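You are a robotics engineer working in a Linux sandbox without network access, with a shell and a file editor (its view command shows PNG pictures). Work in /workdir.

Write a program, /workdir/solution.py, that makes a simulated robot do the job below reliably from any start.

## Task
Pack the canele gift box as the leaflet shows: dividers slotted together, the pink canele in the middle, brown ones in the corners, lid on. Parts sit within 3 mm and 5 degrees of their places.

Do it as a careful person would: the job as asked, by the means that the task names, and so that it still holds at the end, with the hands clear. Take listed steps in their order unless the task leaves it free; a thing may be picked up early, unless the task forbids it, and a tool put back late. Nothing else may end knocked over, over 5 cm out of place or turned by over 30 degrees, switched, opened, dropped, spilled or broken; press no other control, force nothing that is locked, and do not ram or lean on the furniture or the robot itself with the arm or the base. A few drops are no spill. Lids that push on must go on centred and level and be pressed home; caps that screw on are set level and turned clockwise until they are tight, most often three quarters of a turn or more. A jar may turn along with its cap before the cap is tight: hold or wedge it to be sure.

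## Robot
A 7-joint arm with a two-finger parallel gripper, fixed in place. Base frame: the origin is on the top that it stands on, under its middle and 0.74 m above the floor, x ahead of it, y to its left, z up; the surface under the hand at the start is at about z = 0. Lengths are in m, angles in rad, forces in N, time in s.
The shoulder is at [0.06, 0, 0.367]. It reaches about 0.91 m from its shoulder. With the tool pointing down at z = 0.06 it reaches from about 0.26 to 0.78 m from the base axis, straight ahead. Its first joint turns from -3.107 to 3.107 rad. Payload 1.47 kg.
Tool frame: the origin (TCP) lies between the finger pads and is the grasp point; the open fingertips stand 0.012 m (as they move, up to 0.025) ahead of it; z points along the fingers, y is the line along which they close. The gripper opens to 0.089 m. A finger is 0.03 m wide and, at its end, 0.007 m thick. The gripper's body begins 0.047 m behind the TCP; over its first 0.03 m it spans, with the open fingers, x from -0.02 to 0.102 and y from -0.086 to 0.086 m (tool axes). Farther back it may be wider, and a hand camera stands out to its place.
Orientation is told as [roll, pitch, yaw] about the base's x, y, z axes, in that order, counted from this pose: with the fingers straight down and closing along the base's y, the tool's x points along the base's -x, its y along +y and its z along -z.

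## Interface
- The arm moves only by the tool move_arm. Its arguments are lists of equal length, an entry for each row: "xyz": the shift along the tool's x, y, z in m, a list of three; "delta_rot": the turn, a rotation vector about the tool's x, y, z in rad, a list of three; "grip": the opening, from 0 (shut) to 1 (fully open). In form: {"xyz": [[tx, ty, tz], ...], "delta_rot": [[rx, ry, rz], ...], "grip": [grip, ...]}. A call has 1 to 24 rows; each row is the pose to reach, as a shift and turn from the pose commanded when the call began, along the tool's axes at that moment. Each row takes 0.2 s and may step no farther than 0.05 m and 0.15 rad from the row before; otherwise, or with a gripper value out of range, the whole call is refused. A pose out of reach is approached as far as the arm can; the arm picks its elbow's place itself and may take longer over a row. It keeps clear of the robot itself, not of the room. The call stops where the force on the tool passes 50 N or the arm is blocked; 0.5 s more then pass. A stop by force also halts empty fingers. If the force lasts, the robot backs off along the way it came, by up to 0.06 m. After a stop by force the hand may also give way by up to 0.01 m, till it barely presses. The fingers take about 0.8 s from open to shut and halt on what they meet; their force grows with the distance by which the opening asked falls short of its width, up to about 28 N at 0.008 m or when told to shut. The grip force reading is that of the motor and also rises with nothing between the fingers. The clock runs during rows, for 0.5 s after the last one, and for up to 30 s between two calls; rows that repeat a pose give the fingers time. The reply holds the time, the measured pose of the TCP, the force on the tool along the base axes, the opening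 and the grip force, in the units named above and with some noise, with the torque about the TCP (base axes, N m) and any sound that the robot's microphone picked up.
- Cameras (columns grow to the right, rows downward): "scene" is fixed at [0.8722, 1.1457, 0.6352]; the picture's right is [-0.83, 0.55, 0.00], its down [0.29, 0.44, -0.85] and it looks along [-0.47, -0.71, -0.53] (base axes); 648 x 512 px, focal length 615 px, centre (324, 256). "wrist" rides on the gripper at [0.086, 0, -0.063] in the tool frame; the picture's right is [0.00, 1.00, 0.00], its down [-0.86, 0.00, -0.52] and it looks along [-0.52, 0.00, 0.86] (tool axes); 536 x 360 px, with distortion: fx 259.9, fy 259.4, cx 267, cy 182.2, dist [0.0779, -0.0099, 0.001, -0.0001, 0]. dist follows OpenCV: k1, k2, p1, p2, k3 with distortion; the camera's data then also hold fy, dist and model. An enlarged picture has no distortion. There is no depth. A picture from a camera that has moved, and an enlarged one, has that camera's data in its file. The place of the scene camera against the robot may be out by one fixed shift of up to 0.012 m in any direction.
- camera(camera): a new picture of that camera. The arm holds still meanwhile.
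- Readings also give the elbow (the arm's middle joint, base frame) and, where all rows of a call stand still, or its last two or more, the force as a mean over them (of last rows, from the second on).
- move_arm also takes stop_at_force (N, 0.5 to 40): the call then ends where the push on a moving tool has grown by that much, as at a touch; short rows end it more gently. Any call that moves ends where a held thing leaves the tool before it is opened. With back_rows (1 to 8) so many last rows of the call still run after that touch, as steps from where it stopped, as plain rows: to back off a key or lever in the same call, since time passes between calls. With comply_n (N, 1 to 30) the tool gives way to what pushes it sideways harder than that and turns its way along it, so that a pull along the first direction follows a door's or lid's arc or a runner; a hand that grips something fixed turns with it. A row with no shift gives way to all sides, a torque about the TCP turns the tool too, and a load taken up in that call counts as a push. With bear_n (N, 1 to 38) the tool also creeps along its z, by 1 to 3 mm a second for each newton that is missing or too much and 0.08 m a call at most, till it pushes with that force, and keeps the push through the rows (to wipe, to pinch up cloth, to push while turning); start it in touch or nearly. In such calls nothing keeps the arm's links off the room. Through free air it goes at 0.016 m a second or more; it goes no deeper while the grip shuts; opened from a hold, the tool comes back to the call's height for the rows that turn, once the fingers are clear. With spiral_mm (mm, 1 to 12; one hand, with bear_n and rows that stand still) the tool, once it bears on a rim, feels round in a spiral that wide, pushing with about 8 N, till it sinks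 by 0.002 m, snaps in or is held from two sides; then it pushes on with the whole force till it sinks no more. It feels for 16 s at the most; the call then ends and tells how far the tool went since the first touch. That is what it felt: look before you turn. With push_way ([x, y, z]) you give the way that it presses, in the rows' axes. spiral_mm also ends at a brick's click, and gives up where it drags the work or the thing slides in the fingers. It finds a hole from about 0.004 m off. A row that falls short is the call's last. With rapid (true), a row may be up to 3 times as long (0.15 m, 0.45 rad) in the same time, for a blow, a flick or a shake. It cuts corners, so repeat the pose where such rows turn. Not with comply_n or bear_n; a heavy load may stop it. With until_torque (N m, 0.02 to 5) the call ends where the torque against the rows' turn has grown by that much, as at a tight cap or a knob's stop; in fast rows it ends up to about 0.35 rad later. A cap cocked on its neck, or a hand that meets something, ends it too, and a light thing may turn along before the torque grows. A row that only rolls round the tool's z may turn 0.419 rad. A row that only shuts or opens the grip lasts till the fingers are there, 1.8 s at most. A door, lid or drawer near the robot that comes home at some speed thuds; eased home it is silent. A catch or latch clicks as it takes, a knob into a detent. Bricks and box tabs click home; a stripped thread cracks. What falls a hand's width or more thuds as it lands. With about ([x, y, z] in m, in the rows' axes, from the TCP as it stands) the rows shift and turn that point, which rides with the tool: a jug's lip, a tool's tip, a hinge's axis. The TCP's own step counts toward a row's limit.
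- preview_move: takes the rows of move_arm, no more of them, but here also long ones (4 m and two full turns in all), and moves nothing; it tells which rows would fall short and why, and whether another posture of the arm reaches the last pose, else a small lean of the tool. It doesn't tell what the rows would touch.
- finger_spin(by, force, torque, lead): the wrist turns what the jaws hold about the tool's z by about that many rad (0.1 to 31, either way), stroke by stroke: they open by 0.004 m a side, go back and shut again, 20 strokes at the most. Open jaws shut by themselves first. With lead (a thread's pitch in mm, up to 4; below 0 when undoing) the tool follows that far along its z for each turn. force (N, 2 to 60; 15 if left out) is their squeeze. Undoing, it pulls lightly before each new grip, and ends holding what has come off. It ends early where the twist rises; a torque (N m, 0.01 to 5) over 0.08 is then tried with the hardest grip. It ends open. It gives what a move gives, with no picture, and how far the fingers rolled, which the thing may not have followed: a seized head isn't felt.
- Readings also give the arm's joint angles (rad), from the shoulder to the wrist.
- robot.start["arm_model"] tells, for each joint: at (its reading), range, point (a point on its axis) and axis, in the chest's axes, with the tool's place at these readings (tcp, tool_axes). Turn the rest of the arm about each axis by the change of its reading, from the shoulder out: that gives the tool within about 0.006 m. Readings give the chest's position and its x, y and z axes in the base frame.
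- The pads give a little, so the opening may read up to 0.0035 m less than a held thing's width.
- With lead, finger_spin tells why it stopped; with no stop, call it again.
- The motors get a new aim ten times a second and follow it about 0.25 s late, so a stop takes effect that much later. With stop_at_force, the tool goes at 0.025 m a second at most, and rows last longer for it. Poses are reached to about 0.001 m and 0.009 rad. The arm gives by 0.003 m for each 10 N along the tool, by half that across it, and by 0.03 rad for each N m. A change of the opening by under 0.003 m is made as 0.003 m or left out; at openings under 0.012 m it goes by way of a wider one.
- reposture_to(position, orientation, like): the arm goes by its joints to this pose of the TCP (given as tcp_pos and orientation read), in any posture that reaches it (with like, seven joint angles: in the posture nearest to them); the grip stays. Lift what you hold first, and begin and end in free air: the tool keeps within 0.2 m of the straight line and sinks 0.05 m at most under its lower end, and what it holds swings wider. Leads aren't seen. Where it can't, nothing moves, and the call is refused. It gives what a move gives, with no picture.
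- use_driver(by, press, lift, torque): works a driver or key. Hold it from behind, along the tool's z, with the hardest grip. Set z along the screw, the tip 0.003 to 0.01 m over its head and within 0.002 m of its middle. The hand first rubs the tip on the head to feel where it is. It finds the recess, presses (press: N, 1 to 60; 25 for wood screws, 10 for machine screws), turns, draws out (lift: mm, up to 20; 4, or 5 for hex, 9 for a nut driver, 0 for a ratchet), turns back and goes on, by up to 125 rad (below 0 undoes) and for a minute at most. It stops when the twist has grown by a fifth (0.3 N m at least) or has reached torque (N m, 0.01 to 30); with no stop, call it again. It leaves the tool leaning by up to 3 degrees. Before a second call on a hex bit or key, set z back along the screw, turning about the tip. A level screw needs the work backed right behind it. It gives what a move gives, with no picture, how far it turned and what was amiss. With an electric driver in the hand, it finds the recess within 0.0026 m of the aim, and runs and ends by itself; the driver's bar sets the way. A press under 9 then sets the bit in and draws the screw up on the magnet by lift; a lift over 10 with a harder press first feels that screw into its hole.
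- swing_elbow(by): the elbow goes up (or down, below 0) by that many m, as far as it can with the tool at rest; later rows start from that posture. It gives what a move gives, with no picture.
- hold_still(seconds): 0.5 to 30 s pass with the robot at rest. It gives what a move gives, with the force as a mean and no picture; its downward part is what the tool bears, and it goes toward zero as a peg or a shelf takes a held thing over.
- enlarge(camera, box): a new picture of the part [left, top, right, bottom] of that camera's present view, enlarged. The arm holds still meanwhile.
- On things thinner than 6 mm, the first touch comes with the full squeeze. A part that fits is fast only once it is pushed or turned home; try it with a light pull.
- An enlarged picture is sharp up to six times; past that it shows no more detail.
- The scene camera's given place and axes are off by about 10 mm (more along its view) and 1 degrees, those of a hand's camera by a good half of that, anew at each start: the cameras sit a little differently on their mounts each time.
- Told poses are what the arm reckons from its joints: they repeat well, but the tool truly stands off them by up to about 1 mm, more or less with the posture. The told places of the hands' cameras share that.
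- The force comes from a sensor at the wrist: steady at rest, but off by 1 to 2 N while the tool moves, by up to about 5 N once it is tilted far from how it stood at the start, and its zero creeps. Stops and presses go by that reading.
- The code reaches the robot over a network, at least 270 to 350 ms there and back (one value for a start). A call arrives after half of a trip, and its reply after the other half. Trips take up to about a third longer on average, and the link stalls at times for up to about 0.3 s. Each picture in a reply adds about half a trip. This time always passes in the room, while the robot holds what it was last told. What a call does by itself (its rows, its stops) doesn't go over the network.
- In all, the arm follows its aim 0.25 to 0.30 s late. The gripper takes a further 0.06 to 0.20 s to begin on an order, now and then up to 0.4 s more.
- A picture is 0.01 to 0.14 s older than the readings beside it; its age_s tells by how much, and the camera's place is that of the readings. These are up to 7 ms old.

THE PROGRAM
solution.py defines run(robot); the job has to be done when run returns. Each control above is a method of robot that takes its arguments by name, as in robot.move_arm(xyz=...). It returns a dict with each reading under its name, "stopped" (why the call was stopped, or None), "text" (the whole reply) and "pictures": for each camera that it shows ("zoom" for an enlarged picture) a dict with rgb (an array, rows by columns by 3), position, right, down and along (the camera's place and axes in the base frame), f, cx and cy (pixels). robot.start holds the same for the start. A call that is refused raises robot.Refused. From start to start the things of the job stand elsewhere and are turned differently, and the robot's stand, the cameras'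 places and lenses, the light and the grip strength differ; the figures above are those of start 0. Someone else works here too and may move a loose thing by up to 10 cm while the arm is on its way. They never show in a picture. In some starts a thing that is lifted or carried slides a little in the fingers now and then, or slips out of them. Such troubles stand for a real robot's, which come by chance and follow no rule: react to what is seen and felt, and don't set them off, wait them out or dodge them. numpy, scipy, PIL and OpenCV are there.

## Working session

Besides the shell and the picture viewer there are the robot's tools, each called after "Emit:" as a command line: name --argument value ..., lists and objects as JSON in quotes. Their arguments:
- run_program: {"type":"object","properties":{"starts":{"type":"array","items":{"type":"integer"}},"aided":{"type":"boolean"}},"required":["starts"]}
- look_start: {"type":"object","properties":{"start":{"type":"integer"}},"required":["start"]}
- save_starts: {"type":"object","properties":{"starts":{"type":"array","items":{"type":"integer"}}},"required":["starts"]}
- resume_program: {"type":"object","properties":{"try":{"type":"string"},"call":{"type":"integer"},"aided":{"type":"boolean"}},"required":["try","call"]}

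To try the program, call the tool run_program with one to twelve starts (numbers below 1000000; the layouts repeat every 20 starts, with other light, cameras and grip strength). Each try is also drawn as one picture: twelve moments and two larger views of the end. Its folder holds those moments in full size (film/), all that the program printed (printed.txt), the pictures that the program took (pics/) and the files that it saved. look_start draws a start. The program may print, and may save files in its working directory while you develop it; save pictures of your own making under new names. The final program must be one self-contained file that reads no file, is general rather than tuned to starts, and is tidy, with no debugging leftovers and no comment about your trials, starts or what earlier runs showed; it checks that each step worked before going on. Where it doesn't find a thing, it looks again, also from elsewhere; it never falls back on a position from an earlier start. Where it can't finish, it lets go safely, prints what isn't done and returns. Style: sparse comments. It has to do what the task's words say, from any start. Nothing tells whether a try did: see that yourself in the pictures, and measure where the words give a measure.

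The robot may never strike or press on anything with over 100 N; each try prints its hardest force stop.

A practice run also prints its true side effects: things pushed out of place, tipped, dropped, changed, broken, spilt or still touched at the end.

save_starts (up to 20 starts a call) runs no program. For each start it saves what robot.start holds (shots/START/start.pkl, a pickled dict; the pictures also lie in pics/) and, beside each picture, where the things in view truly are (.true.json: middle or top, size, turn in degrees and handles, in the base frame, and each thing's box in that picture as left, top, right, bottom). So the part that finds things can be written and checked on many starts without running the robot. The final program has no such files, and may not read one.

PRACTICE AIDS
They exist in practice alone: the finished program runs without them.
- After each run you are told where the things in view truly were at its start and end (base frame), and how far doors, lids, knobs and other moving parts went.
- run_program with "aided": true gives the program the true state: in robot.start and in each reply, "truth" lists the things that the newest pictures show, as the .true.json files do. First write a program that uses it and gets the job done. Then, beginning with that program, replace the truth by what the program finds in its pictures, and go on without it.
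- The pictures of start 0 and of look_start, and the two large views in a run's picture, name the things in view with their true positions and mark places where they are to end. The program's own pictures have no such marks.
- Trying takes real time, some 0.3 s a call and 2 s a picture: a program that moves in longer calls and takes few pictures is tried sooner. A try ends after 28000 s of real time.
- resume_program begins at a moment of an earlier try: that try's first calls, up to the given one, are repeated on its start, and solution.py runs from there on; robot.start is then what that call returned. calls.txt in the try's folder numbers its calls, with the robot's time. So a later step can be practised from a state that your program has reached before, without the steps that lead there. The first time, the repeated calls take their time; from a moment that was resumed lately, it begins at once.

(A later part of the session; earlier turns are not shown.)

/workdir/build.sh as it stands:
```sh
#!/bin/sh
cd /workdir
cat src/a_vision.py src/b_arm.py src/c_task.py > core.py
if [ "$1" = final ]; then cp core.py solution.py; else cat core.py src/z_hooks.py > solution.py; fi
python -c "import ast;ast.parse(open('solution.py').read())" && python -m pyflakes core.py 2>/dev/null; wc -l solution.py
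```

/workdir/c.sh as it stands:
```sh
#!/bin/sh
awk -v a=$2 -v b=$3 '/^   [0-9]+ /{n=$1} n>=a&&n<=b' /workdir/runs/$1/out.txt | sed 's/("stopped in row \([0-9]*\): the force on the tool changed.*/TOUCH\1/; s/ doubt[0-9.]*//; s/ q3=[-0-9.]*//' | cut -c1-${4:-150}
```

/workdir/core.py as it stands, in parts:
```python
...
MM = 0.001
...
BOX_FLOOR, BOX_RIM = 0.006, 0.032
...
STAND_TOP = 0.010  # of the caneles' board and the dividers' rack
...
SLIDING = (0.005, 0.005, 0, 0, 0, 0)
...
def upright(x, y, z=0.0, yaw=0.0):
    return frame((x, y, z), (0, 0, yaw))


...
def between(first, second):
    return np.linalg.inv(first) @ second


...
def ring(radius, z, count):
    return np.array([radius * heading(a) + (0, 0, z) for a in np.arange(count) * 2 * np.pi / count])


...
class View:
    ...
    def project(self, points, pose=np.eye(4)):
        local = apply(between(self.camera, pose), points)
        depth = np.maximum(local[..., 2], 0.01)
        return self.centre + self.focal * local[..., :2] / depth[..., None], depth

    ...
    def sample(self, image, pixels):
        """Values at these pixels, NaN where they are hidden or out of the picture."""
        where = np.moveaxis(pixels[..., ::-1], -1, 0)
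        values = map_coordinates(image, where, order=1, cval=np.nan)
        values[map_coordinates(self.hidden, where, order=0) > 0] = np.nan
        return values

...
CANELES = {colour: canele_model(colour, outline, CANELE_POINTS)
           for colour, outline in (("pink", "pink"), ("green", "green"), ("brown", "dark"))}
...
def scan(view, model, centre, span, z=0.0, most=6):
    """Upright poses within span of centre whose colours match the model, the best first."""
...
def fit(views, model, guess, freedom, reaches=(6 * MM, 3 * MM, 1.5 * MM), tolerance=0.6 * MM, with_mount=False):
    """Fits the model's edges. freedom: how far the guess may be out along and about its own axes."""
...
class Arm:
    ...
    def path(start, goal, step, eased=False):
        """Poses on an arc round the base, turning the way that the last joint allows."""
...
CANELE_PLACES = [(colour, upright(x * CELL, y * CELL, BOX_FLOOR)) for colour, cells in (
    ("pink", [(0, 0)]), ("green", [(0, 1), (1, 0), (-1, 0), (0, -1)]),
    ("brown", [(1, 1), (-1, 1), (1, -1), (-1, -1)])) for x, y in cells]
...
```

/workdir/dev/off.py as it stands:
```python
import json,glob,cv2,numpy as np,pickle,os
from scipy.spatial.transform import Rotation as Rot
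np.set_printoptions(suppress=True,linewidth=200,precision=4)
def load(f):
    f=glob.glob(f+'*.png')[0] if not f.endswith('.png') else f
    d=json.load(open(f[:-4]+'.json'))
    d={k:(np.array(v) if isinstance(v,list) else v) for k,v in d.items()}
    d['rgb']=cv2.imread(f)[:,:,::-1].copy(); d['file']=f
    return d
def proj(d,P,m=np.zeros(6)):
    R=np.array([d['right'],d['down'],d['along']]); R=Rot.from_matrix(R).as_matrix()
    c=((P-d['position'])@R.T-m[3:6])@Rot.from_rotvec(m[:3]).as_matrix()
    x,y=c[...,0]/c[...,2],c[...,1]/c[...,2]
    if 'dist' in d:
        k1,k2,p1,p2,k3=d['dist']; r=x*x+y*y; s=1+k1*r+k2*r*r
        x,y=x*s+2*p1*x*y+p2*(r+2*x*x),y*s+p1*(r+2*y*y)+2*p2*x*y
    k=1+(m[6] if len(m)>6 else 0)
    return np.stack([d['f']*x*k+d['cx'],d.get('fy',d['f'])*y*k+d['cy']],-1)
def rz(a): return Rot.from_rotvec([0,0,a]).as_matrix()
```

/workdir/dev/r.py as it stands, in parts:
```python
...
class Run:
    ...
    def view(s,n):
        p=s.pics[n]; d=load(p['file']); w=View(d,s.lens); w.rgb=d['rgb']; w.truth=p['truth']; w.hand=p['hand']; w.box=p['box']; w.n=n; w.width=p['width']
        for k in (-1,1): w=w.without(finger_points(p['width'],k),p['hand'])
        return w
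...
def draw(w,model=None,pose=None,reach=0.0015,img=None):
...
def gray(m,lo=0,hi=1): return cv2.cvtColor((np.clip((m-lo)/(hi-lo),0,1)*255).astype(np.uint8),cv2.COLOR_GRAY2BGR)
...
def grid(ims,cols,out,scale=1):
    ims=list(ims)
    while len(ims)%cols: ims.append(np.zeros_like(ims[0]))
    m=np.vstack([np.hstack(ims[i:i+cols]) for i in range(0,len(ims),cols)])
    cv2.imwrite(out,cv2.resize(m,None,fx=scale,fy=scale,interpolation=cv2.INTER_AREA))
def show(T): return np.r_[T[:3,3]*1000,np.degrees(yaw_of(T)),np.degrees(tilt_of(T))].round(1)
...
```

```bash
cd /workdir && ./c.sh 034_start29 355 384 150 | grep -v "fit#.*track_box" | head -50; ./c.sh 034_start29 433 445 150 | grep -v "fit#.*track_box"; cat > dev/h1.py <<'E'
from r import *
ims=[]
for name,ns in (('034_start27',(362,366,374)),('034_start29',None)):
    R=Run(name)
    if ns is None: ns=[n for n,p in R.pics.items() if 'canele_in_cell' in p['who'] and 'look_down_on' in p['who'] and 360<n<440]
    print(name,ns,R.lens.tint)
    for n in ns[:3]:
        w=R.view(n)
        ims+= [draw(w),gray(w.maps['brown']),gray(w.maps['rosy'])]
grid(ims,3,'/workdir/m1.png',0.7)
E
python dev/h1.py
```

```text
   355 move t674 [310.5 327.1 190.7] F[0.3, 0.2, -0.6] w88.4/88.8 g0.0 q=-0.0,-0.9,2.6,-0.7,0.5,1.6 e0.66  
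   356 repo t676 [312.1 327.2 191.3] F[0.5, 0.7, -0.6] w88.4/-1.0 g0.1 q=-0.0,-0.1,2.6,-0.6,0.5,1.6 e0.66  
     fit#354 canele_in_cell can-brown [422.3 266.1 6.0 y-2.9 t0.0] d[ 0.5 -1.   0. ] m0.79 n19 err [-0.7 -0.9 -0.5] tyaw 107.0 ttilt 0
     fit#354 canele_in_cell can-brown [422.7 265.8 6.0 y0.0 t0.0] d[0.9 0.7 0. ] m0.88 n21 err [-0.3 -1.2 -0.5] tyaw 107.0 ttilt 0
STEP pack_canele
   358 move t679 [339.1  81.3 256.1] F[0.3, 0.9, -0.2] w88.4/88.8 g0.1 q=-0.8,-0.5,2.9,-0.6,0.8,0.9 e0.60  
   359 repo t680 [341.2  82.  255.1] F[0.5, 0.3, -0.2] w88.4/-1.0 g0.1 q=-0.8,0.0,3.0,-0.1,0.7,0.5 e0.62  
   361 move t685 [268.5  96.8 110.7] F[-0.5, 0.5, -0.4] w42.8/43.0 g0.2 q=-1.0,-1.8,3.0,-1.5,0.7,-0.6 e0.51  
   REFUSED reposture_to it found no way there; nothing moved
   362 move t687 [269.3  96.8 111.3] F[-0.1, 0.5, -0.5] w54.7/54.8 g0.1 q=-1.0,-1.8,3.0,-1.5,0.7,-0.6 e0.51  
   363 move t688 [269.4  96.8 120.7] F[-0.6, 0.3, -0.5] w54.7/54.8 g0.2 q=-1.1,-1.7,3.0,-1.4,0.7,-0.6 e0.51  
STEP pack_canele
   364 move t691 [280.  222.1 108.4] F[0.4, 0.6, -0.6] w42.8/43.0 g0.0 q=-1.1,-1.8,2.9,-1.9,0.8,0.8 e0.48  
   365 repo t695 [280.4 222.9 107.2] F[-0.3, 1.3, -1.3] w42.8/-1.0 g0.1 q=0.1,0.0,3.0,-0.4,-0.3,0.0 e0.65  
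   367 move t699 [311.6 327.6 191.8] F[1.1, 0.4, -0.7] w88.7/88.8 g0.1 q=-0.1,-1.2,2.5,-0.7,0.6,1.7 e0.66  
   368 repo t702 [311.6 327.1 191.3] F[0.6, 0.6, -0.8] w88.7/-1.0 g0.1 q=-0.0,-0.1,2.6,-0.7,0.5,1.6 e0.66  
   370 move t703 [310.9 327.7 191.4] F[0.4, 0.4, -0.5] w88.7/88.8 g0.1 q=-0.0,-0.1,2.6,-0.6,0.5,1.6 e0.66  
   372 move t706 [339.2  81.9 256.2] F[0.2, 0.7, -0.5] w88.7/88.8 g0.2 q=-0.8,-0.4,2.9,-0.6,0.8,0.8 e0.60  
   373 repo t708 [340.5  81.9 255.2] F[0.3, 0.6, -0.5] w88.7/-1.0 g0.1 q=-0.8,0.0,3.0,-0.1,0.7,0.5 e0.62  
   375 move t710 [322.5 106.2 255.7] F[0.4, 0.5, -0.4] w88.7/88.8 g0.0 q=-0.8,0.1,3.0,-0.1,0.7,0.6 e0.61  
   377 move t712 [443.3 100.1 256.3] F[0.3, 0.6, -0.5] w88.7/88.8 g0.0 q=-0.3,0.0,2.6,-0.2,0.6,0.5 e0.66  
   379 move t715 [351.1 -96.  258.4] F[-0.2, 0.2, -0.5] w88.7/88.8 g0.1 q=-0.6,-0.4,2.8,-0.2,0.8,-0.1 e0.64  
   380 repo t716 [351.3 -95.4 258.3] F[-0.2, 0.1, 0.0] w88.7/-1.0 g0.0 q=-0.6,0.0,2.8,0.0,0.8,-0.3 e0.64  
   382 move t718 [432.2 -99.7 255.9] F[0.3, 0.5, -1.0] w88.7/88.8 g0.1 q=-0.3,-0.0,2.7,0.1,0.6,-0.3 e0.66  
   384 move t723 [335.8 325.5 256.6] F[0.7, 0.5, -0.5] w88.7/88.8 g0.0 q=-0.2,1.0,2.5,-0.0,0.7,1.0 e0.66  
   433 move t800 [280.6 222.4 107.7] F[0.3, 1.2, -0.9] w43.2/43.0 g0.0 q=0.1,0.0,3.0,-0.4,-0.3,0.0 e0.65  
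   435 move t805 [310.3 327.7 191. ] F[0.6, 0.7, -0.7] w88.7/88.8 g0.1 q=-0.1,-1.2,2.5,-0.7,0.6,1.7 e0.66  
   436 repo t807 [310.5 327.2 191. ] F[0.8, 0.4, -0.3] w88.7/-1.0 g0.1 q=-0.0,-0.5,2.6,-0.7,0.5,1.6 e0.66  
   438 move t809 [311.9 326.8 192.2] F[0.6, 0.8, -0.8] w88.7/88.8 g0.0 q=-0.0,-0.5,2.6,-0.7,0.5,1.6 e0.66  
   439 repo t811 [311.6 327.8 191.2] F[0.4, 0.8, -0.5] w88.7/-1.0 g0.0 q=-0.0,-0.5,2.6,-0.7,0.5,1.6 e0.66  
   441 move t814 [340.2  80.5 255.6] F[0.6, 0.7, -0.7] w88.7/88.8 g0.1 q=-0.9,-0.7,2.9,-0.8,1.0,1.0 e0.57  
   442 repo t816 [340.7  81.4 255.4] F[0.3, 0.3, -0.3] w88.7/-1.0 g0.0 q=-0.8,0.0,3.0,-0.1,0.7,0.5 e0.62  
   444 move t817 [322.1 106.8 255.8] F[0.6, 0.5, -0.5] w88.7/88.8 g0.1 q=-0.8,0.1,3.0,-0.1,0.7,0.6 e0.61  
034_start27 (362, 366, 374) [-0.1958 -0.3408]
034_start29 [366, 400, 434] [-0.1746 -0.3533]
```

View /workdir/m1.png

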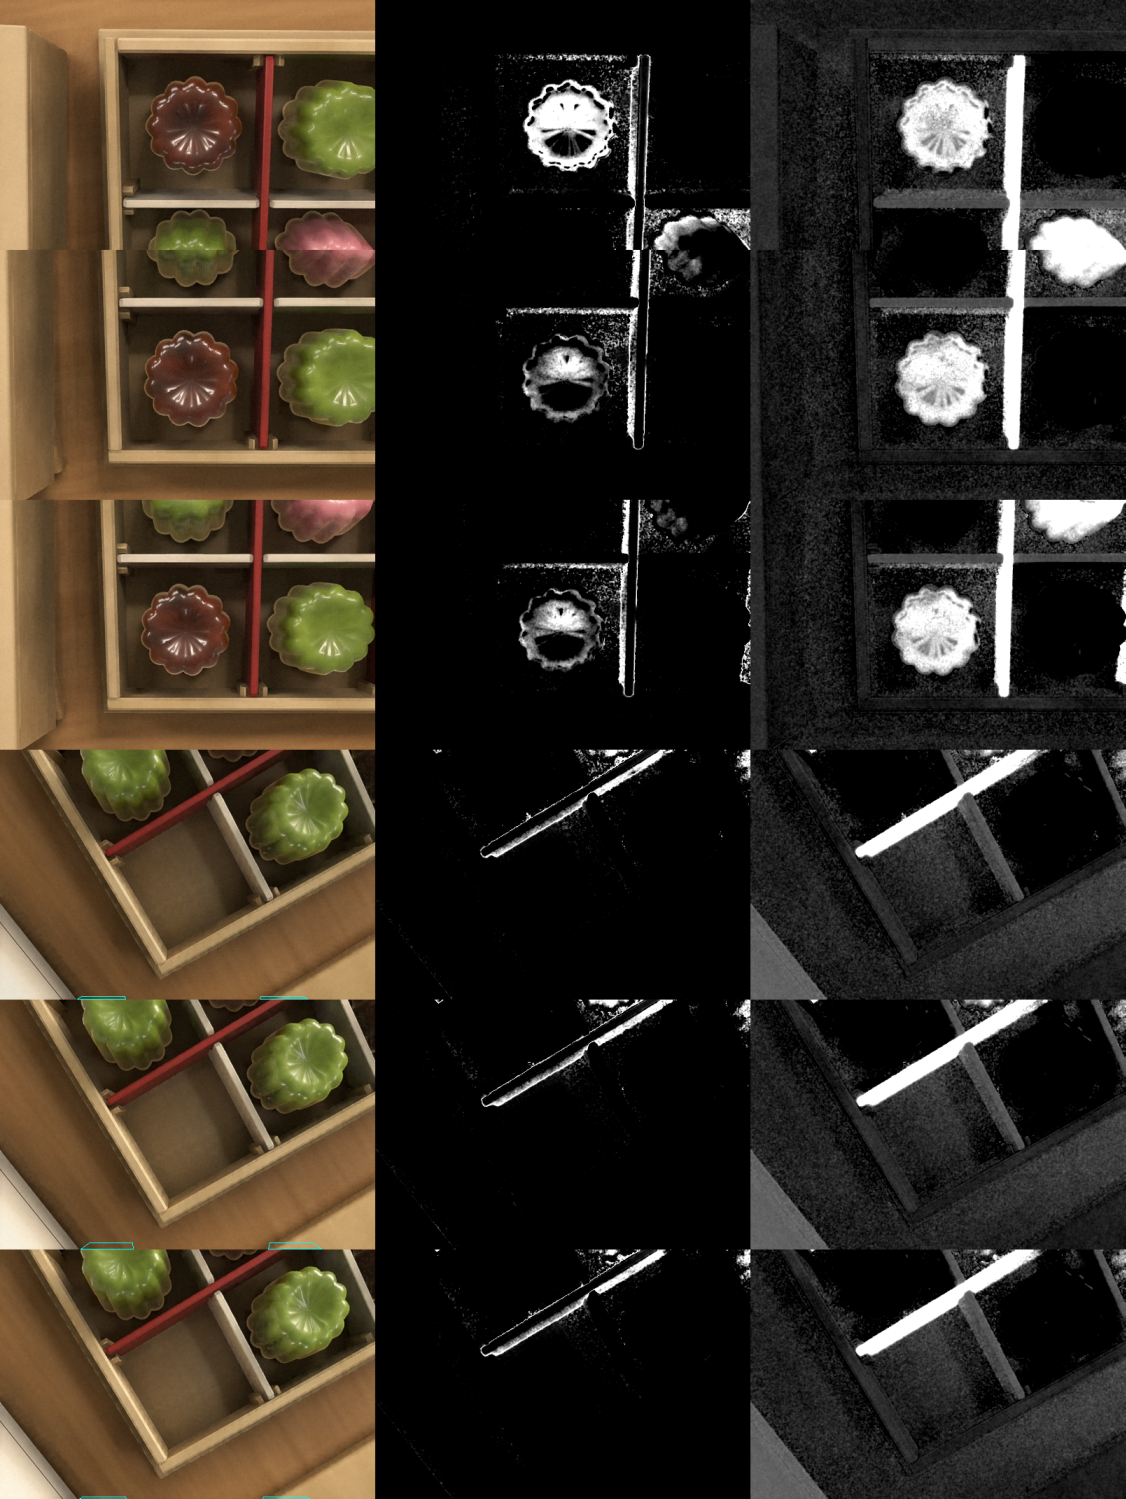

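```bash
cd /workdir && cat > dev/h2.py <<'E'
from r import *
import pickle
rows=[]
for d in sorted(glob.glob('/workdir/runs/0[23]*_start*')):
    name=os.path.basename(d)
    if name[:3] not in ('023','024','025','028','034') or not os.path.exists(d+'/log.pkl'): continue
    try: R=Run(name)
    except Exception as e: print(name,e); continue
    for n,p in R.pics.items():
        if not ('canele_in_cell' in p['who'] and 'look_down_on' in p['who']) or not p['truth']: continue
        w=R.view(n)
        a,b=np.moveaxis(w.chroma-w.lens.tint.astype(np.float32),2,0)
        light=w.maps['light']*0.3
        # the cell under the camera
        cells=[(c,w.box@pl) for c,pl in CANELE_PLACES]
        c,cell=min(cells,key=lambda x: np.linalg.norm(w.project(np.zeros((1,3)),x[1])[0]-np.array(w.light.shape[::-1])/2))
        T=[t for t in w.truth if t['name'].endswith(' canele') and np.linalg.norm(np.array(t['centre'])[:2]-cell[:2,3])<0.012]
        kind=T[0]['name'][:5] if T else 'empty'
        if T and T[0]['tilt']>3: continue
        pose=upright(*T[0]['centre'][:2],BOX_FLOOR) if T else cell
        pts=np.vstack([ring(0.012,z,8) for z in (0.008,0.018,0.03)])
        px=w.project(pts,pose)[0]
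        rows.append((name,n,kind,w.sample(a,px),w.sample(b-a,px),w.sample(light,px),w.sample(w.maps['brown'],px)))
pickle.dump(rows,open('/tmp/h2.pkl','wb'))
for k in ('plain','berry','match','empty'):
    rr=[r for r in rows if r[2]==k]
    if not rr: continue
    print(k,len(rr))
    for i,nm in ((3,'a'),(4,'rosy'),(5,'light'),(6,'brown')):
        print('  ',nm,np.nanpercentile([np.nanmean(r[i]) for r in rr],[0,2,10,50,90,98,100]).round(2))
print([(r[0],r[1],round(float(np.nanmean(r[6])),2),round(float(np.nanmean(r[5])),2),round(float(np.nanmean(r[3])),2)) for r in sorted([r for r in rows if r[2]=='plain'],key=lambda r:np.nanmean(r[6]))[:14]])
E
time python dev/h2.py
```

```text
plain 188
   a [-0.44 -0.43 -0.4  -0.34 -0.29 -0.26 -0.25]
   rosy [0.35 0.36 0.37 0.39 0.42 0.43 0.43]
   light [-1.07 -1.   -0.93 -0.78 -0.52 -0.22 -0.17]
   brown [0.21 0.25 0.77 0.97 1.   1.   1.  ]
berry 49
   a [-0.31 -0.31 -0.3  -0.28 -0.25 -0.23 -0.22]
   rosy [0.56 0.56 0.58 0.61 0.65 0.66 0.68]
   light [0.33 0.34 0.36 0.63 1.29 1.35 1.36]
   brown [0. 0. 0. 0. 0. 0. 0.]
match 202
   a [0.25 0.26 0.27 0.29 0.3  0.3  0.31]
   rosy [-0.87 -0.86 -0.84 -0.79 -0.74 -0.68 -0.65]
   light [0.05 0.18 0.23 0.37 0.7  0.84 0.92]
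   brown [0. 0. 0. 0. 0. 0. 0.]
empty 60
   a [-0.19 -0.08 -0.07 -0.05 -0.04 -0.04  0.  ]
   rosy [-0.11  0.    0.01  0.03  0.07  0.07  0.22]
   light [-0.35 -0.34 -0.2  -0.06 -0.    0.01  0.03]
   brown [0.   0.   0.   0.   0.01 0.03 0.1 ]
[('034_start27', 657, 0.21, -0.17, -0.25), ('034_start27', 458, 0.22, -0.18, -0.25), ('034_start27', 366, 0.24, -0.21, -0.27), ('034_start27', 524, 0.24, -0.21, -0.27), ('034_start27', 412, 0.25, -0.23, -0.27), ('034_start27', 591, 0.25, -0.22, -0.26), ('034_start29', 649, 0.38, -0.3, -0.36), ('034_start29', 540, 0.39, -0.31, -0.36), ('034_start29', 654, 0.39, -0.29, -0.31), ('034_start29', 600, 0.44, -0.32, -0.31), ('034_start29', 546, 0.44, -0.32, -0.32), ('034_start29', 595, 0.44, -0.33, -0.37), ('034_start27', 587, 0.71, -0.47, -0.28), ('034_start27', 408, 0.72, -0.48, -0.28)]
real	0m11.278s
user	0m9.456s
sys	0m0.806s
```

```bash
cd /workdir && cat > dev/h3.py <<'E'
from r import *
R=Run('034_start29'); ims=[]
for n in (360,374,376,381,409,443):
    w=R.view(n)
    T=[t for t in w.truth if t['name']=='plain canele' and t['centre'][1]<0.2]
    spot=np.array([0.35,0.08,0])
    ps=scan(w,CANELES['brown'],spot,0.25,STAND_TOP)
    print(n,[t['centre'] for t in T],[(show(p)[:2],round(fit([w],CANELES['brown'],p,SLIDING,(0.005,0.003),1.5*MM).match,2), between(R.log['leaflet'],p)[:2,3].round(3)) for p in ps])
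    ims.append(draw(w))
grid(ims,2,'/workdir/m1.png',1)
E
python dev/h3.py; ./c.sh 034_start29 445 475 130 | grep -v "fit#.*track_box"
```

```text
360 [[0.275, 0.155, 0.029]] [(array([272., 154.]), np.float64(0.94), array([ 0.044, -0.194])), (array([420., 274.]), np.float64(0.26), array([ 0.196, -0.078]))]
374 [[0.275, 0.155, 0.029]] [(array([278., 154.]), np.float64(0.92), array([ 0.05 , -0.194])), (array([420., 274.]), np.float64(0.29), array([ 0.196, -0.078]))]
376 [[0.275, 0.155, 0.029]] [(array([272., 156.]), np.float64(0.92), array([ 0.044, -0.192])), (array([420., 270.]), np.float64(0.42), array([ 0.195, -0.082]))]
381 [[0.275, 0.155, 0.029]] [(array([278., 156.]), np.float64(0.97), array([ 0.05 , -0.192]))]
409 [[0.275, 0.155, 0.029]] [(array([272., 154.]), np.float64(0.92), array([ 0.044, -0.194])), (array([420., 274.]), np.float64(0.29), array([ 0.196, -0.078]))]
443 [[0.275, 0.155, 0.029]] [(array([278., 154.]), np.float64(0.94), array([ 0.05 , -0.194])), (array([420., 274.]), np.float64(0.26), array([ 0.196, -0.078]))]
   446 move t820 [443.   99.8 255.4] F[0.2, 0.7, -0.6] w88.7/88.8 g0.0 q=-0.3,0.0,2.6,-0.2,0.6,0.5 e0.66  
   448 move t822 [349.7 -94.9 258.1] F[0.1, -0.1, 0.1] w88.7/88.8 g0.1 q=-0.6,-0.4,2.8,-0.2,0.8,-0.1 e0.63  
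   449 repo t824 [351.2 -94.8 257.8] F[-0.4, 0.2, -0.2] w88.7/-1.0 g0.0 q=-0.6,0.0,2.8,0.0,0.8,-0.3 e0.64  
   451 move t826 [432.1 -99.7 256.1] F[0.4, 0.8, -0.6] w88.7/88.8 g0.2 q=-0.3,-0.0,2.7,0.1,0.5,-0.3 e0.66  
   453 move t829 [332.6 325.7 255.9] F[0.5, 0.7, -0.5] w88.7/88.8 g0.1 q=-0.3,1.0,2.5,-0.0,0.7,1.0 e0.66  
   454 repo t832 [334.2 326.5 255.4] F[0.7, 0.7, -0.6] w88.7/-1.0 g0.0 q=-0.1,0.0,2.5,-0.3,0.7,1.2 e0.66  
   456 move t834 [454.1 319.  256.3] F[-0.1, 0.4, -0.2] w88.7/88.8 g0.0 q=0.1,-0.1,2.2,-0.3,0.7,1.0 e0.65  
   458 move t837 [360.2 506.7 254.7] F[0.1, 0.9, -1.0] w88.7/88.8 g0.1 q=0.3,0.2,2.0,-0.1,0.6,0.1 e0.63  
   460 move t839 [454.5 480.6 247.3] F[0.1, 1.4, -1.1] w88.7/88.8 g0.0 q=0.4,0.2,2.0,-0.1,0.4,0.1 e0.62  
   462 move t842 [339.9 622.9 221.7] F[0.9, 1.4, -1.5] w88.7/88.8 g0.0 q=0.6,0.1,1.9,-0.3,0.1,0.2 e0.59  
   464 move t845 [430.5 607.4 207.8] F[0.2, 1.7, -1.6] w88.7/88.8 g0.0 q=0.7,-0.0,1.8,-0.3,-0.1,0.2 e0.57  
   466 move t851 [272.4  99.  111.7] F[-0.3, 0.7, -0.3] w43.2/43.0 g0.1 q=-0.2,0.2,3.1,1.2,0.4,-2.3 e0.66  
   468 move t857 [259.1 157.8 102.1] F[-0.9, -0.4, 0.2] w43.2/43.0 g0.0 q=-0.0,0.9,2.9,0.4,0.5,0.4 e0.66  
   469 repo t859 [257.8 156.1 101.8] F[-0.6, -0.1, 0.5] w43.2/-1.0 g0.1 q=-0.0,0.1,2.9,0.3,0.5,0.4 e0.66  
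     fit#470 locate_canele can-brown [272.7 154.4 9.4 y-0.0 t1.6] d[-0.7 -0.1 -0.2] m0.76 n47 err [-1.7 -0.6 -1.1] tyaw 124.0 ttil
     fit#470 locate_canele can-brown [273.6 154.5 10.0 y0.0 t0.0] d[ 0.2 -0.   0. ] m0.74 n46 err [-1.4 -0.5 -0.5] tyaw 124.0 ttil
   LOCATED [273.6 154.5 10.0 y0.0 t0.0] m0.74 ('err', array([-1.4, -0.5, -0.5]), 'true', [0.275, 0.155, 0.029], 'tilt', 0)
   471 move t861 [273.7 155.2  76.3] F[-0.3, -0.2, -0.3] w43.2/43.0 g0.1 q=0.1,0.0,3.0,-0.0,0.1,0.7 e0.66  
   472 move t863 [274.2 154.4  60.2] F[-0.3, -0.2, -0.1] w43.2/43.0 g0.0 q=0.2,0.0,2.9,-0.0,0.0,0.7 e0.65 touch3 
   473 move t864 [273.8 154.5  60.1] F[-0.1, -0.1, -0.3] w32.4/29.7 g4.1 q=0.2,-0.0,2.9,-0.0,0.0,0.7 e0.65  
   474 move t866 [273.7 154.1 110.1] F[-0.4, 0.0, -0.7] w32.4/29.7 g4.3 q=-0.1,-0.0,3.0,-0.0,0.3,0.7 e0.66  
   475 move t869 [387.9 269.  111. ] F[-0.5, -0.2, -0.4] w32.4/29.7 g4.4 q=0.3,0.0,2.4,-0.0,0.4,0.7 e0.63  
```

```bash
cd /workdir && grep -c REFUSED runs/0[23]*/out.txt | grep -v ":0"; grep -B3 -A1 REFUSED runs/034_start29/out.txt | cut -c1-170; grep -B2 REFUSED runs/02[358]*/out.txt | cut -c1-190 | head -40
```

```text
runs/020_start34/out.txt:2
runs/020_start37/out.txt:2
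runs/025_start53/out.txt:1
runs/028_start23/out.txt:1
runs/034_start29/out.txt:4
   219 move t406 [356.9  97.  256. ] F[0.5, 0.6, -0.8] w88.4/88.8 g0.0 q=-0.7,-0.4,2.9,-0.5,0.7,0.8 e0.62  
   220 repo t407 [357.1  96.7 255.4] F[0.1, 0.7, -0.7] w88.4/-1.0 g0.1 q=-0.6,0.0,2.9,-0.2,0.7,0.5 e0.63  
   222 move t411 [268.8  95.4 111.6] F[-1.0, 0.5, -0.5] w42.8/43.0 g0.1 q=-0.5,-1.4,3.1,-0.7,0.2,-1.1 e0.63  
   REFUSED reposture_to it found no way there; nothing moved
   223 move t413 [269.   95.5 111.8] F[-0.4, 0.4, -0.4] w54.7/54.8 g0.0 q=-0.5,-1.4,3.1,-0.7,0.2,-1.1 e0.63  
--
   232 move t429 [357.4  96.5 255.9] F[0.0, 0.3, -1.1] w88.7/88.8 g0.2 q=-0.7,-0.4,2.9,-0.5,0.7,0.8 e0.63  
   233 repo t430 [357.5  96.7 256.4] F[0.1, 0.6, -0.6] w88.7/-1.0 g0.0 q=-0.6,0.0,2.9,-0.2,0.7,0.5 e0.63  
   235 move t434 [271.   20.5 110.6] F[-0.7, 0.8, -0.7] w42.8/43.0 g0.1 q=-0.5,-1.4,3.1,-0.6,0.4,-1.4 e0.62  
   REFUSED reposture_to it found no way there; nothing moved
   236 move t436 [271.1  20.6 110.8] F[-0.9, 0.8, -0.9] w54.7/54.8 g0.2 q=-0.5,-1.4,3.1,-0.6,0.4,-1.4 e0.62  
--
   316 move t598 [356.2  82.1 255.2] F[0.8, 0.9, -0.2] w88.4/88.8 g0.1 q=-0.7,-0.4,2.9,-0.5,0.7,0.8 e0.62  
   317 repo t599 [355.9  81.7 255.4] F[0.5, 0.8, -0.6] w88.4/-1.0 g0.1 q=-0.7,0.0,2.9,-0.1,0.7,0.5 e0.63  
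   319 move t604 [268.9  97.3 111.2] F[-0.5, 0.8, -0.4] w42.8/43.0 g0.0 q=-0.5,-1.5,3.1,-0.7,0.2,-1.1 e0.63  
   REFUSED reposture_to it found no way there; nothing moved
   320 move t605 [268.8  97.  110.7] F[-0.2, 0.7, -0.5] w54.7/54.8 g0.0 q=-0.5,-1.5,3.1,-0.7,0.2,-1.1 e0.63  
--
   358 move t679 [339.1  81.3 256.1] F[0.3, 0.9, -0.2] w88.4/88.8 g0.1 q=-0.8,-0.5,2.9,-0.6,0.8,0.9 e0.60  
   359 repo t680 [341.2  82.  255.1] F[0.5, 0.3, -0.2] w88.4/-1.0 g0.1 q=-0.8,0.0,3.0,-0.1,0.7,0.5 e0.62  
   361 move t685 [268.5  96.8 110.7] F[-0.5, 0.5, -0.4] w42.8/43.0 g0.2 q=-1.0,-1.8,3.0,-1.5,0.7,-0.6 e0.51  
   REFUSED reposture_to it found no way there; nothing moved
   362 move t687 [269.3  96.8 111.3] F[-0.1, 0.5, -0.5] w54.7/54.8 g0.1 q=-1.0,-1.8,3.0,-1.5,0.7,-0.6 e0.51  
runs/025_start53/out.txt-   261 repo t476 [388.6 101.3 255.2] F[0.2, 0.3, 0.2] w88.4/-1.0 g0.1 q3=0.01  
runs/025_start53/out.txt-   263 move t479 [295.5  25.  112.3] F[0.6, 0.1, -0.3] w42.4/43.0 g0.2 q3=-1.19  
runs/025_start53/out.txt:   REFUSED reposture_to it found no way there; nothing moved
--
runs/028_start23/out.txt-   279 repo t471 [344.7 275.6 107.5] F[0.7, -0.1, -0.3] w43.6/-1.0 g0.0 q=0.2,-0.0,2.7,0.7,-0.2,-0.3 e0.64  
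runs/028_start23/out.txt-   281 move t474 [333.9 359.5 191. ] F[0.7, -0.1, 0.1] w88.8/88.8 g0.0 q=0.4,-1.4,2.5,0.3,0.4,0.8 e0.63  
runs/028_start23/out.txt:   REFUSED reposture_to it found no way there; nothing moved
```

```bash
cd /workdir && ./c.sh 034_start31 97 215 140 | grep -v "fit#\| repo " | head -120
```

```text
   97 move t181 [458.6 203.4 102.2] F[0.2, -0.1, -0.1] w43.2/43.0 g0.0 q=0.4,0.0,2.1,0.1,0.7,0.3 e0.61  
   LOCATED [474.9 205.3 10.0 y0.0 t0.0] m0.98 ('err', array([-0.1,  0.3, -0.5]), 'true', [0.475, 0.205, 0.029], 'tilt', 0)
   99 move t183 [475.3 204.5  77. ] F[-0.2, -0.2, -0.2] w43.2/43.0 g0.1 q=0.5,-0.0,2.3,0.0,0.4,0.4 e0.61  
   100 move t186 [475.1 205.   60.6] F[0.0, -0.1, 0.0] w43.2/43.0 g0.1 q=0.5,-0.0,2.3,0.0,0.4,0.4 e0.60 touch3 
   101 move t187 [475.2 205.   60.8] F[0.1, 0.1, 0.4] w31.2/29.1 g5.8 q=0.5,-0.0,2.3,0.0,0.4,0.4 e0.60  
   102 move t189 [474.3 205.2 110.3] F[0.0, 0.1, -0.4] w31.5/29.1 g5.1 q=0.4,-0.0,2.3,0.0,0.5,0.4 e0.62  
   103 move t191 [453.7 315.8 110.8] F[-0.2, -0.3, -0.2] w29.3/29.1 g0.0 q=0.5,0.0,2.1,-0.0,0.6,0.6 e0.60  ('stopped in row 7: the held thin
TROUBLE pack_canele the move was stopped: stopped in row 7: the held thing left the tool; the commanded pose is now the measured one call 10
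   104 move t192 [453.4 316.  110.5] F[0.0, 0.1, 0.0] w41.3/41.3 g0.1 q=0.5,0.0,2.1,-0.0,0.6,0.6 e0.60  
   105 move t193 [453.1 315.7 119.9] F[0.0, 0.1, -0.1] w41.3/41.3 g0.1 q=0.4,0.0,2.1,-0.0,0.6,0.6 e0.61  
STEP pack_canele
   106 move t195 [345.2 397.6 108.1] F[-0.7, 0.9, -0.1] w44.0/43.0 g0.1 q=0.4,-0.4,2.3,-0.5,0.4,1.7 e0.61  
   109 move t199 [343.5 381.6 190.9] F[-0.6, 0.3, -0.2] w88.7/88.8 g0.1 q=0.1,0.1,2.4,-0.6,0.5,1.4 e0.65  
   111 move t200 [343.5 381.6 190.7] F[-0.5, 0.3, -0.1] w88.7/88.8 g0.1 q=0.1,0.1,2.4,-0.6,0.5,1.4 e0.65  
   113 move t203 [438.9 201.8 255.8] F[-0.6, 0.3, -0.1] w88.7/88.8 g0.1 q=-0.2,-0.1,2.5,-0.2,0.6,0.6 e0.66  
   115 move t205 [385.1 164.5 255.5] F[-0.3, 0.1, 0.0] w88.7/88.8 g0.1 q=-0.4,-0.1,2.7,-0.3,0.6,0.6 e0.66  
   117 move t208 [353.1 232.3 112. ] F[-0.4, 0.0, -0.2] w43.2/43.0 g0.1 q=0.2,-0.1,2.5,-2.1,-0.1,2.0 e0.64  
   120 move t214 [384.1 269.1 101.3] F[0.4, 0.2, -0.2] w43.2/43.0 g0.0 q=0.4,-0.3,2.3,0.3,0.7,0.3 e0.62  
   123 move t219 [397.2 269.6 122.9] F[-0.1, 0.0, 0.0] w43.2/43.0 g0.1 q=0.3,-0.1,2.4,0.5,0.5,1.2 e0.64  
   LOCATED [400.1 248.2 18.3 y6.8 t88.8] m0.72 ('err', array([1. , 0.5, 0.7]), 'true', [0.397, 0.266, 0.018], 'tilt', 94)
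STEP move_canele pink
   125 move t222 [397.7 265.9  82.9] F[-0.2, 0.1, 0.0] w43.2/43.0 g0.1 q=0.4,-0.0,2.4,0.0,0.4,0.5 e0.62  
   126 move t227 [398.2 266.8  47.8] F[-0.2, 0.2, 0.0] w43.2/43.0 g0.0 q=0.5,-0.0,2.4,0.0,0.3,0.5 e0.60 touch3 TOUCH20
TROUBLE move_canele the fingers met something beside the canele call 126
TROUBLE pack_canele the fingers met something beside the canele call 126
   127 move t228 [398.3 266.8  47.8] F[0.0, 0.2, 0.0] w55.3/55.2 g0.1 q=0.5,-0.0,2.4,0.0,0.3,0.5 e0.60  
   128 move t230 [397.8 266.  120. ] F[-0.1, 0.2, 0.1] w55.3/55.2 g0.1 q=0.3,-0.0,2.4,0.0,0.5,0.5 e0.64  
STEP pack_canele
   129 move t232 [345.2 397.5 107.5] F[-0.6, 0.6, -0.3] w43.2/43.0 g0.0 q=0.4,-0.4,2.3,-0.5,0.4,1.7 e0.61  
   132 move t236 [343.9 381.7 191.1] F[-0.6, 0.5, -0.1] w88.7/88.8 g0.1 q=0.1,0.1,2.4,-0.6,0.5,1.4 e0.65  
   134 move t237 [344.1 384.3 192.1] F[-0.5, 0.4, 0.0] w88.7/88.8 g0.0 q=0.1,0.1,2.4,-0.6,0.5,1.4 e0.65  
   136 move t240 [438.7 201.5 255.8] F[-0.6, 0.4, -0.1] w88.7/88.8 g0.1 q=-0.2,-0.1,2.5,-0.2,0.6,0.6 e0.67  
   138 move t242 [384.8 166.5 255.5] F[-0.6, -0.4, 0.0] w88.7/88.8 g0.1 q=-0.4,-0.1,2.7,-0.3,0.6,0.6 e0.66  
   140 move t244 [349.1 232.8 111.9] F[-0.6, 0.7, 0.0] w42.8/43.0 g0.2 q=0.2,-0.1,2.5,-2.1,-0.1,2.0 e0.64  
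   143 move t251 [384.5 269.5 101.8] F[0.2, 0.5, 0.0] w42.8/43.0 g0.1 q=0.5,-0.6,2.2,0.5,0.8,0.2 e0.61  
   146 move t256 [397.5 263.9 120.5] F[-0.1, 0.4, -0.1] w42.8/43.0 g0.0 q=0.3,0.1,2.2,-0.2,0.8,-0.3 e0.63  
   LOCATED [400.1 248.9 17.7 y6.6 t88.1] m0.71 ('err', array([1. , 1.3, 0.4]), 'true', [0.397, 0.266, 0.018], 'tilt', 94)
STEP move_canele pink
   148 move t260 [398.4 266.9  82.2] F[-0.2, 0.2, 0.2] w42.8/43.0 g0.1 q=0.4,-0.1,2.4,0.1,0.4,0.5 e0.62  
   149 move t264 [398.6 267.3  47.1] F[-0.1, 0.1, 0.1] w42.8/43.0 g0.1 q=0.5,-0.0,2.4,0.1,0.3,0.5 e0.60 touch3 TOUCH20
TROUBLE move_canele the fingers met something beside the canele call 149
TROUBLE pack_canele the fingers met something beside the canele call 149
   150 move t266 [398.6 267.3  47.1] F[0.0, 0.1, 0.1] w54.8/54.8 g0.2 q=0.5,-0.0,2.4,0.1,0.3,0.5 e0.60  
   151 move t267 [397.9 266.6 120.2] F[-0.1, 0.1, -0.2] w54.8/54.8 g0.1 q=0.3,-0.1,2.4,0.0,0.5,0.5 e0.64  
STEP pack_canele
   152 move t269 [344.5 400.4 107. ] F[-0.4, 0.4, -0.2] w42.8/43.0 g0.0 q=0.5,-0.4,2.2,-0.4,0.4,1.7 e0.61  
   155 move t273 [343.9 384.8 191.2] F[-0.6, 0.4, 0.0] w88.7/88.8 g0.1 q=0.1,0.1,2.4,-0.6,0.5,1.5 e0.65  
   157 move t275 [343.7 386.6 191.1] F[-0.5, 0.4, 0.1] w88.7/88.8 g0.1 q=0.1,0.1,2.4,-0.6,0.5,1.5 e0.65  
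   159 move t277 [438.7 202.  255.9] F[-0.6, 0.2, 0.0] w88.7/88.8 g0.0 q=-0.2,-0.1,2.5,-0.2,0.6,0.6 e0.67  
   161 move t279 [384.9 169.1 255.8] F[-0.4, 0.4, -0.2] w88.7/88.8 g0.0 q=-0.4,-0.1,2.7,-0.3,0.6,0.6 e0.66  
   163 move t283 [354.7 230.4 110.8] F[-0.5, 0.1, 0.1] w43.2/43.0 g0.1 q=0.2,-0.1,2.5,-2.1,-0.1,2.0 e0.64  
   166 move t290 [382.4 267.4 102.3] F[0.2, 0.1, 0.0] w43.2/43.0 g0.1 q=0.4,-0.4,2.3,0.4,0.7,0.3 e0.62  
   169 move t295 [397.3 264.8 123.7] F[0.1, 0.4, -0.2] w43.2/43.0 g0.1 q=0.3,0.1,2.2,-0.2,0.8,-0.3 e0.63  
   LOCATED [395.5 283.7 18.7 y9.9 t82.4] m0.52 ('err', array([ 1.7, -0.4,  3.1]), 'true', [0.397, 0.266, 0.018], 'tilt', 94)
STEP move_canele pink
TROUBLE move_canele there is no room to set the canele down call 170
TROUBLE pack_canele there is no room to set the canele down call 170
   171 move t297 [397.3 264.7 123.5] F[0.1, 0.4, -0.2] w55.3/55.2 g0.0 q=0.3,0.1,2.2,-0.2,0.8,-0.3 e0.62  
STEP pack_canele
   172 move t301 [345.3 401.1 107.3] F[-0.4, 0.1, 0.5] w43.2/43.0 g0.1 q=0.5,-0.5,2.3,-0.4,0.4,1.6 e0.61  
   175 move t305 [343.2 385.6 191.2] F[-0.7, 0.3, 0.2] w88.5/88.8 g0.0 q=0.1,0.1,2.4,-0.6,0.5,1.4 e0.65  
   177 move t306 [343.2 385.7 191.1] F[-0.6, 0.4, 0.1] w88.5/88.8 g0.0 q=0.1,0.1,2.4,-0.6,0.5,1.4 e0.65  
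   179 move t309 [437.6 201.3 254.2] F[-0.4, 0.0, -0.1] w88.5/88.8 g0.0 q=-0.2,-0.1,2.5,-0.2,0.6,0.6 e0.67  
   181 move t310 [384.3 169.2 254.9] F[-0.2, 0.2, 0.1] w88.5/88.8 g0.0 q=-0.4,-0.1,2.7,-0.3,0.6,0.6 e0.66  
   183 move t313 [502.8 178.9 255.3] F[-0.6, 0.1, 0.2] w88.5/88.8 g0.0 q=-0.0,-0.2,2.4,-0.2,0.6,0.4 e0.66  
   185 move t316 [367.6 388.3 255.3] F[-0.6, 0.3, 0.2] w88.5/88.8 g0.0 q=0.1,0.1,2.2,-0.3,0.7,1.1 e0.65  
   187 move t319 [485.4 399.3 255.8] F[-0.5, 0.1, 0.2] w88.5/88.8 g0.1 q=0.3,-0.0,1.9,-0.2,0.7,0.9 e0.63  
   189 move t323 [400.5 -29.7 255. ] F[-0.3, 0.2, 0.3] w88.5/88.8 g0.1 q=-0.6,-0.4,2.8,-0.3,0.6,0.0 e0.64  
   192 move t328 [522.1 -20.  255.7] F[-0.5, 0.2, 0.2] w88.5/88.8 g0.1 q=-0.1,0.0,2.4,0.1,0.5,-0.2 e0.66  
   194 move t332 [350.  546.9 246.9] F[0.1, -0.1, 0.5] w88.5/88.8 g0.0 q=0.4,0.4,2.0,-0.3,0.4,0.2 e0.62  
   197 move t336 [441.8 533.6 235. ] F[-0.5, 0.2, 0.1] w88.5/88.8 g0.0 q=0.5,-0.0,1.9,0.0,0.2,-0.0 e0.61  
   199 move t339 [314.1 665.7 207.2] F[-0.4, 0.5, 0.2] w88.5/88.8 g0.0 q=0.7,-0.0,1.8,-0.1,-0.1,0.1 e0.56  
   201 move t343 [357.7 228.7 111.4] F[-0.2, 0.3, 0.2] w42.8/43.0 g0.1 q=0.2,-0.1,2.9,-0.0,-0.2,0.1 e0.65  
   203 move t347 [383.5 265.6 101.9] F[0.5, 0.3, 0.2] w42.8/43.0 g0.0 q=0.4,-0.3,2.3,0.4,0.7,0.3 e0.62  
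   206 move t351 [398.2 269.5 126.4] F[0.1, 0.1, 0.2] w42.8/43.0 g0.1 q=0.3,-0.1,2.4,0.5,0.5,1.2 e0.64  
   LOCATED [400.5 248.1 18.1 y7.9 t88.6] m0.66 ('err', array([1. , 0.4, 0.6]), 'true', [0.397, 0.266, 0.018], 'tilt', 94)
STEP move_canele pink
   208 move t355 [397.8 265.9  82.2] F[-0.1, 0.0, 0.1] w42.8/43.0 g0.1 q=0.4,-0.0,2.4,0.0,0.4,0.5 e0.62  
   209 move t360 [397.8 266.2  43.7] F[-0.2, 0.3, 0.2] w42.8/43.0 g0.0 q=0.5,-0.0,2.4,0.0,0.3,0.5 e0.60 touch3 
   210 move t361 [398.1 266.6  41.6] F[-0.2, 0.1, 0.2] w42.8/43.0 g0.0 q=0.5,-0.0,2.4,0.0,0.3,0.5 e0.60 touch3 
   211 move t362 [398.2 266.5  42. ] F[0.2, 0.4, 1.3] w36.0/33.1 g4.7 q=0.5,-0.0,2.4,0.0,0.3,0.5 e0.60  
   212 move t364 [397.7 266.2 112. ] F[-0.2, 0.2, -0.2] w35.5/33.1 g5.2 q=0.3,-0.0,2.4,0.0,0.5,0.5 e0.63  
   213 move t366 [414.  266.2 143. ] F[-0.1, 0.2, -0.1] w35.5/33.1 g4.8 q=0.2,-0.0,2.3,0.0,0.6,0.5 e0.64  
   214 move t367 [414.2 266.4 122.8] F[0.0, 0.2, -0.1] w35.5/33.1 g4.6 q=0.3,-0.0,2.3,0.0,0.5,0.5 e0.63  
   215 move t369 [414.2 266.6  82.2] F[-0.2, 0.1, -0.2] w35.5/33.1 g4.9 q=0.4,-0.0,2.3,0.0,0.4,0.5 e0.61  
```

```bash
cd /workdir && python mkres.py 034_start29 361 'print(arm.joints)
r = robot.swing_elbow(by=0.2); print(r["joint angles"], r["elbow"], r["tcp_pos"], r["stopped"]); arm.read(r)
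print(arm.chain.solve(arm.pose))
arm.take_posture(arm.pose); print(arm.joints)'
```

```text
1644 solution.py
```

Emit:
resume_program --try "034_start29" --call 361 --aided true

```text
start 29: the program ran to its end; ended at 685 s after 2 calls; force stops 0; side effects: none; picture: runs/035_start29/film.png
truly, at the start (base frame, m): paulownia box middle [0.371, 0.325, 0.016], turned 86.0 degrees; box divider middle [0.367, 0.477, 0.023], turned -179.0 degrees; box divider middle [0.367, 0.511, 0.023], turned -179.0 degrees; box divider middle [0.366, 0.545, 0.023], turned -179.0 degrees; box divider middle [0.365, 0.579, 0.023], turned -179.0 degrees; plain canele middle [0.274, -0.015, 0.029], turned 77.0 degrees; plain canele middle [0.275, 0.08, 0.029], turned 107.0 degrees; plain canele middle [0.275, 0.155, 0.029], turned 124.0 degrees; plain canele middle [0.35, 0.005, 0.029], turned 141.0 degrees; matcha canele middle [0.35, 0.08, 0.029], turned 158.0 degrees; matcha canele middle [0.35, 0.155, 0.029], turned 175.0 degrees; matcha canele middle [0.425, 0.005, 0.029], turned -168.0 degrees; matcha canele middle [0.425, 0.08, 0.029], turned -151.0 degrees; berry canele middle [0.425, 0.155, 0.029], turned -134.0 degrees; wooden box lid middle [0.441, 0.733, 0.036], turned -87.0 degrees; canele box leaflet middle [0.127, 0.425, 0.133], turned 92.0 degrees
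truly, at the end (base frame, m): paulownia box middle [0.371, 0.325, 0.016], turned 87.0 degrees; box divider middle [0.398, 0.323, 0.019], turned -93.0 degrees; box divider middle [0.344, 0.326, 0.019], turned -93.0 degrees; box divider middle [0.37, 0.297, 0.019], turned 177.0 degrees; box divider middle [0.373, 0.352, 0.019], turned 177.0 degrees; plain canele middle [0.319, 0.381, 0.025], turned 74.0 degrees; plain canele middle [0.422, 0.267, 0.025], turned 107.0 degrees; plain canele middle [0.275, 0.155, 0.029], turned 124.0 degrees; plain canele middle [0.428, 0.375, 0.025], turned 141.0 degrees; matcha canele middle [0.426, 0.321, 0.025], turned 159.0 degrees; matcha canele middle [0.374, 0.379, 0.025], turned 176.0 degrees; matcha canele middle [0.369, 0.269, 0.025], turned -168.0 degrees; matcha canele middle [0.317, 0.327, 0.025], turned -151.0 degrees; berry canele middle [0.371, 0.324, 0.025], turned -135.0 degrees; wooden box lid middle [0.441, 0.733, 0.036], turned -87.0 degrees; canele board middle [0.35, 0.08, 0.005], turned 90.0 degrees
[1.178, -1.045, -1.747, 3.037, -1.445, 0.728, -0.627]
[1.101, -0.429, -1.253, 3.156, -0.335, 0.168, -1.311] [0.0559, -0.1179, 0.6401] [0.269, 0.0968, 0.1121] None
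[ 0.375 -0.233  0.     3.073  1.132  0.357 -2.235]
re
    self.read(self.robot.reposture_to(position=goal[:3, 3].tolist(), orientation=angles.tolist(), like=joints.tolist()))
              ~~~~~~~~~~~~~~~~~~~~~~~^^^^^^^^^^^^^^^^^^^^^^^^^^^^^^^^^^^^^^^^^^^^^^^^^^^^^^^^^^^^^^^^^^^^^^^^^^^^^^^^^^
  File "solution.py", line 1568, in call
    try: r = getattr(s._r, name)(**k)
             ~~~~~~~~~~~~~~~~~~~^^^^^
           ~~~~~~~~~~~~^^
Refused: it found no way there; nothing moved
```

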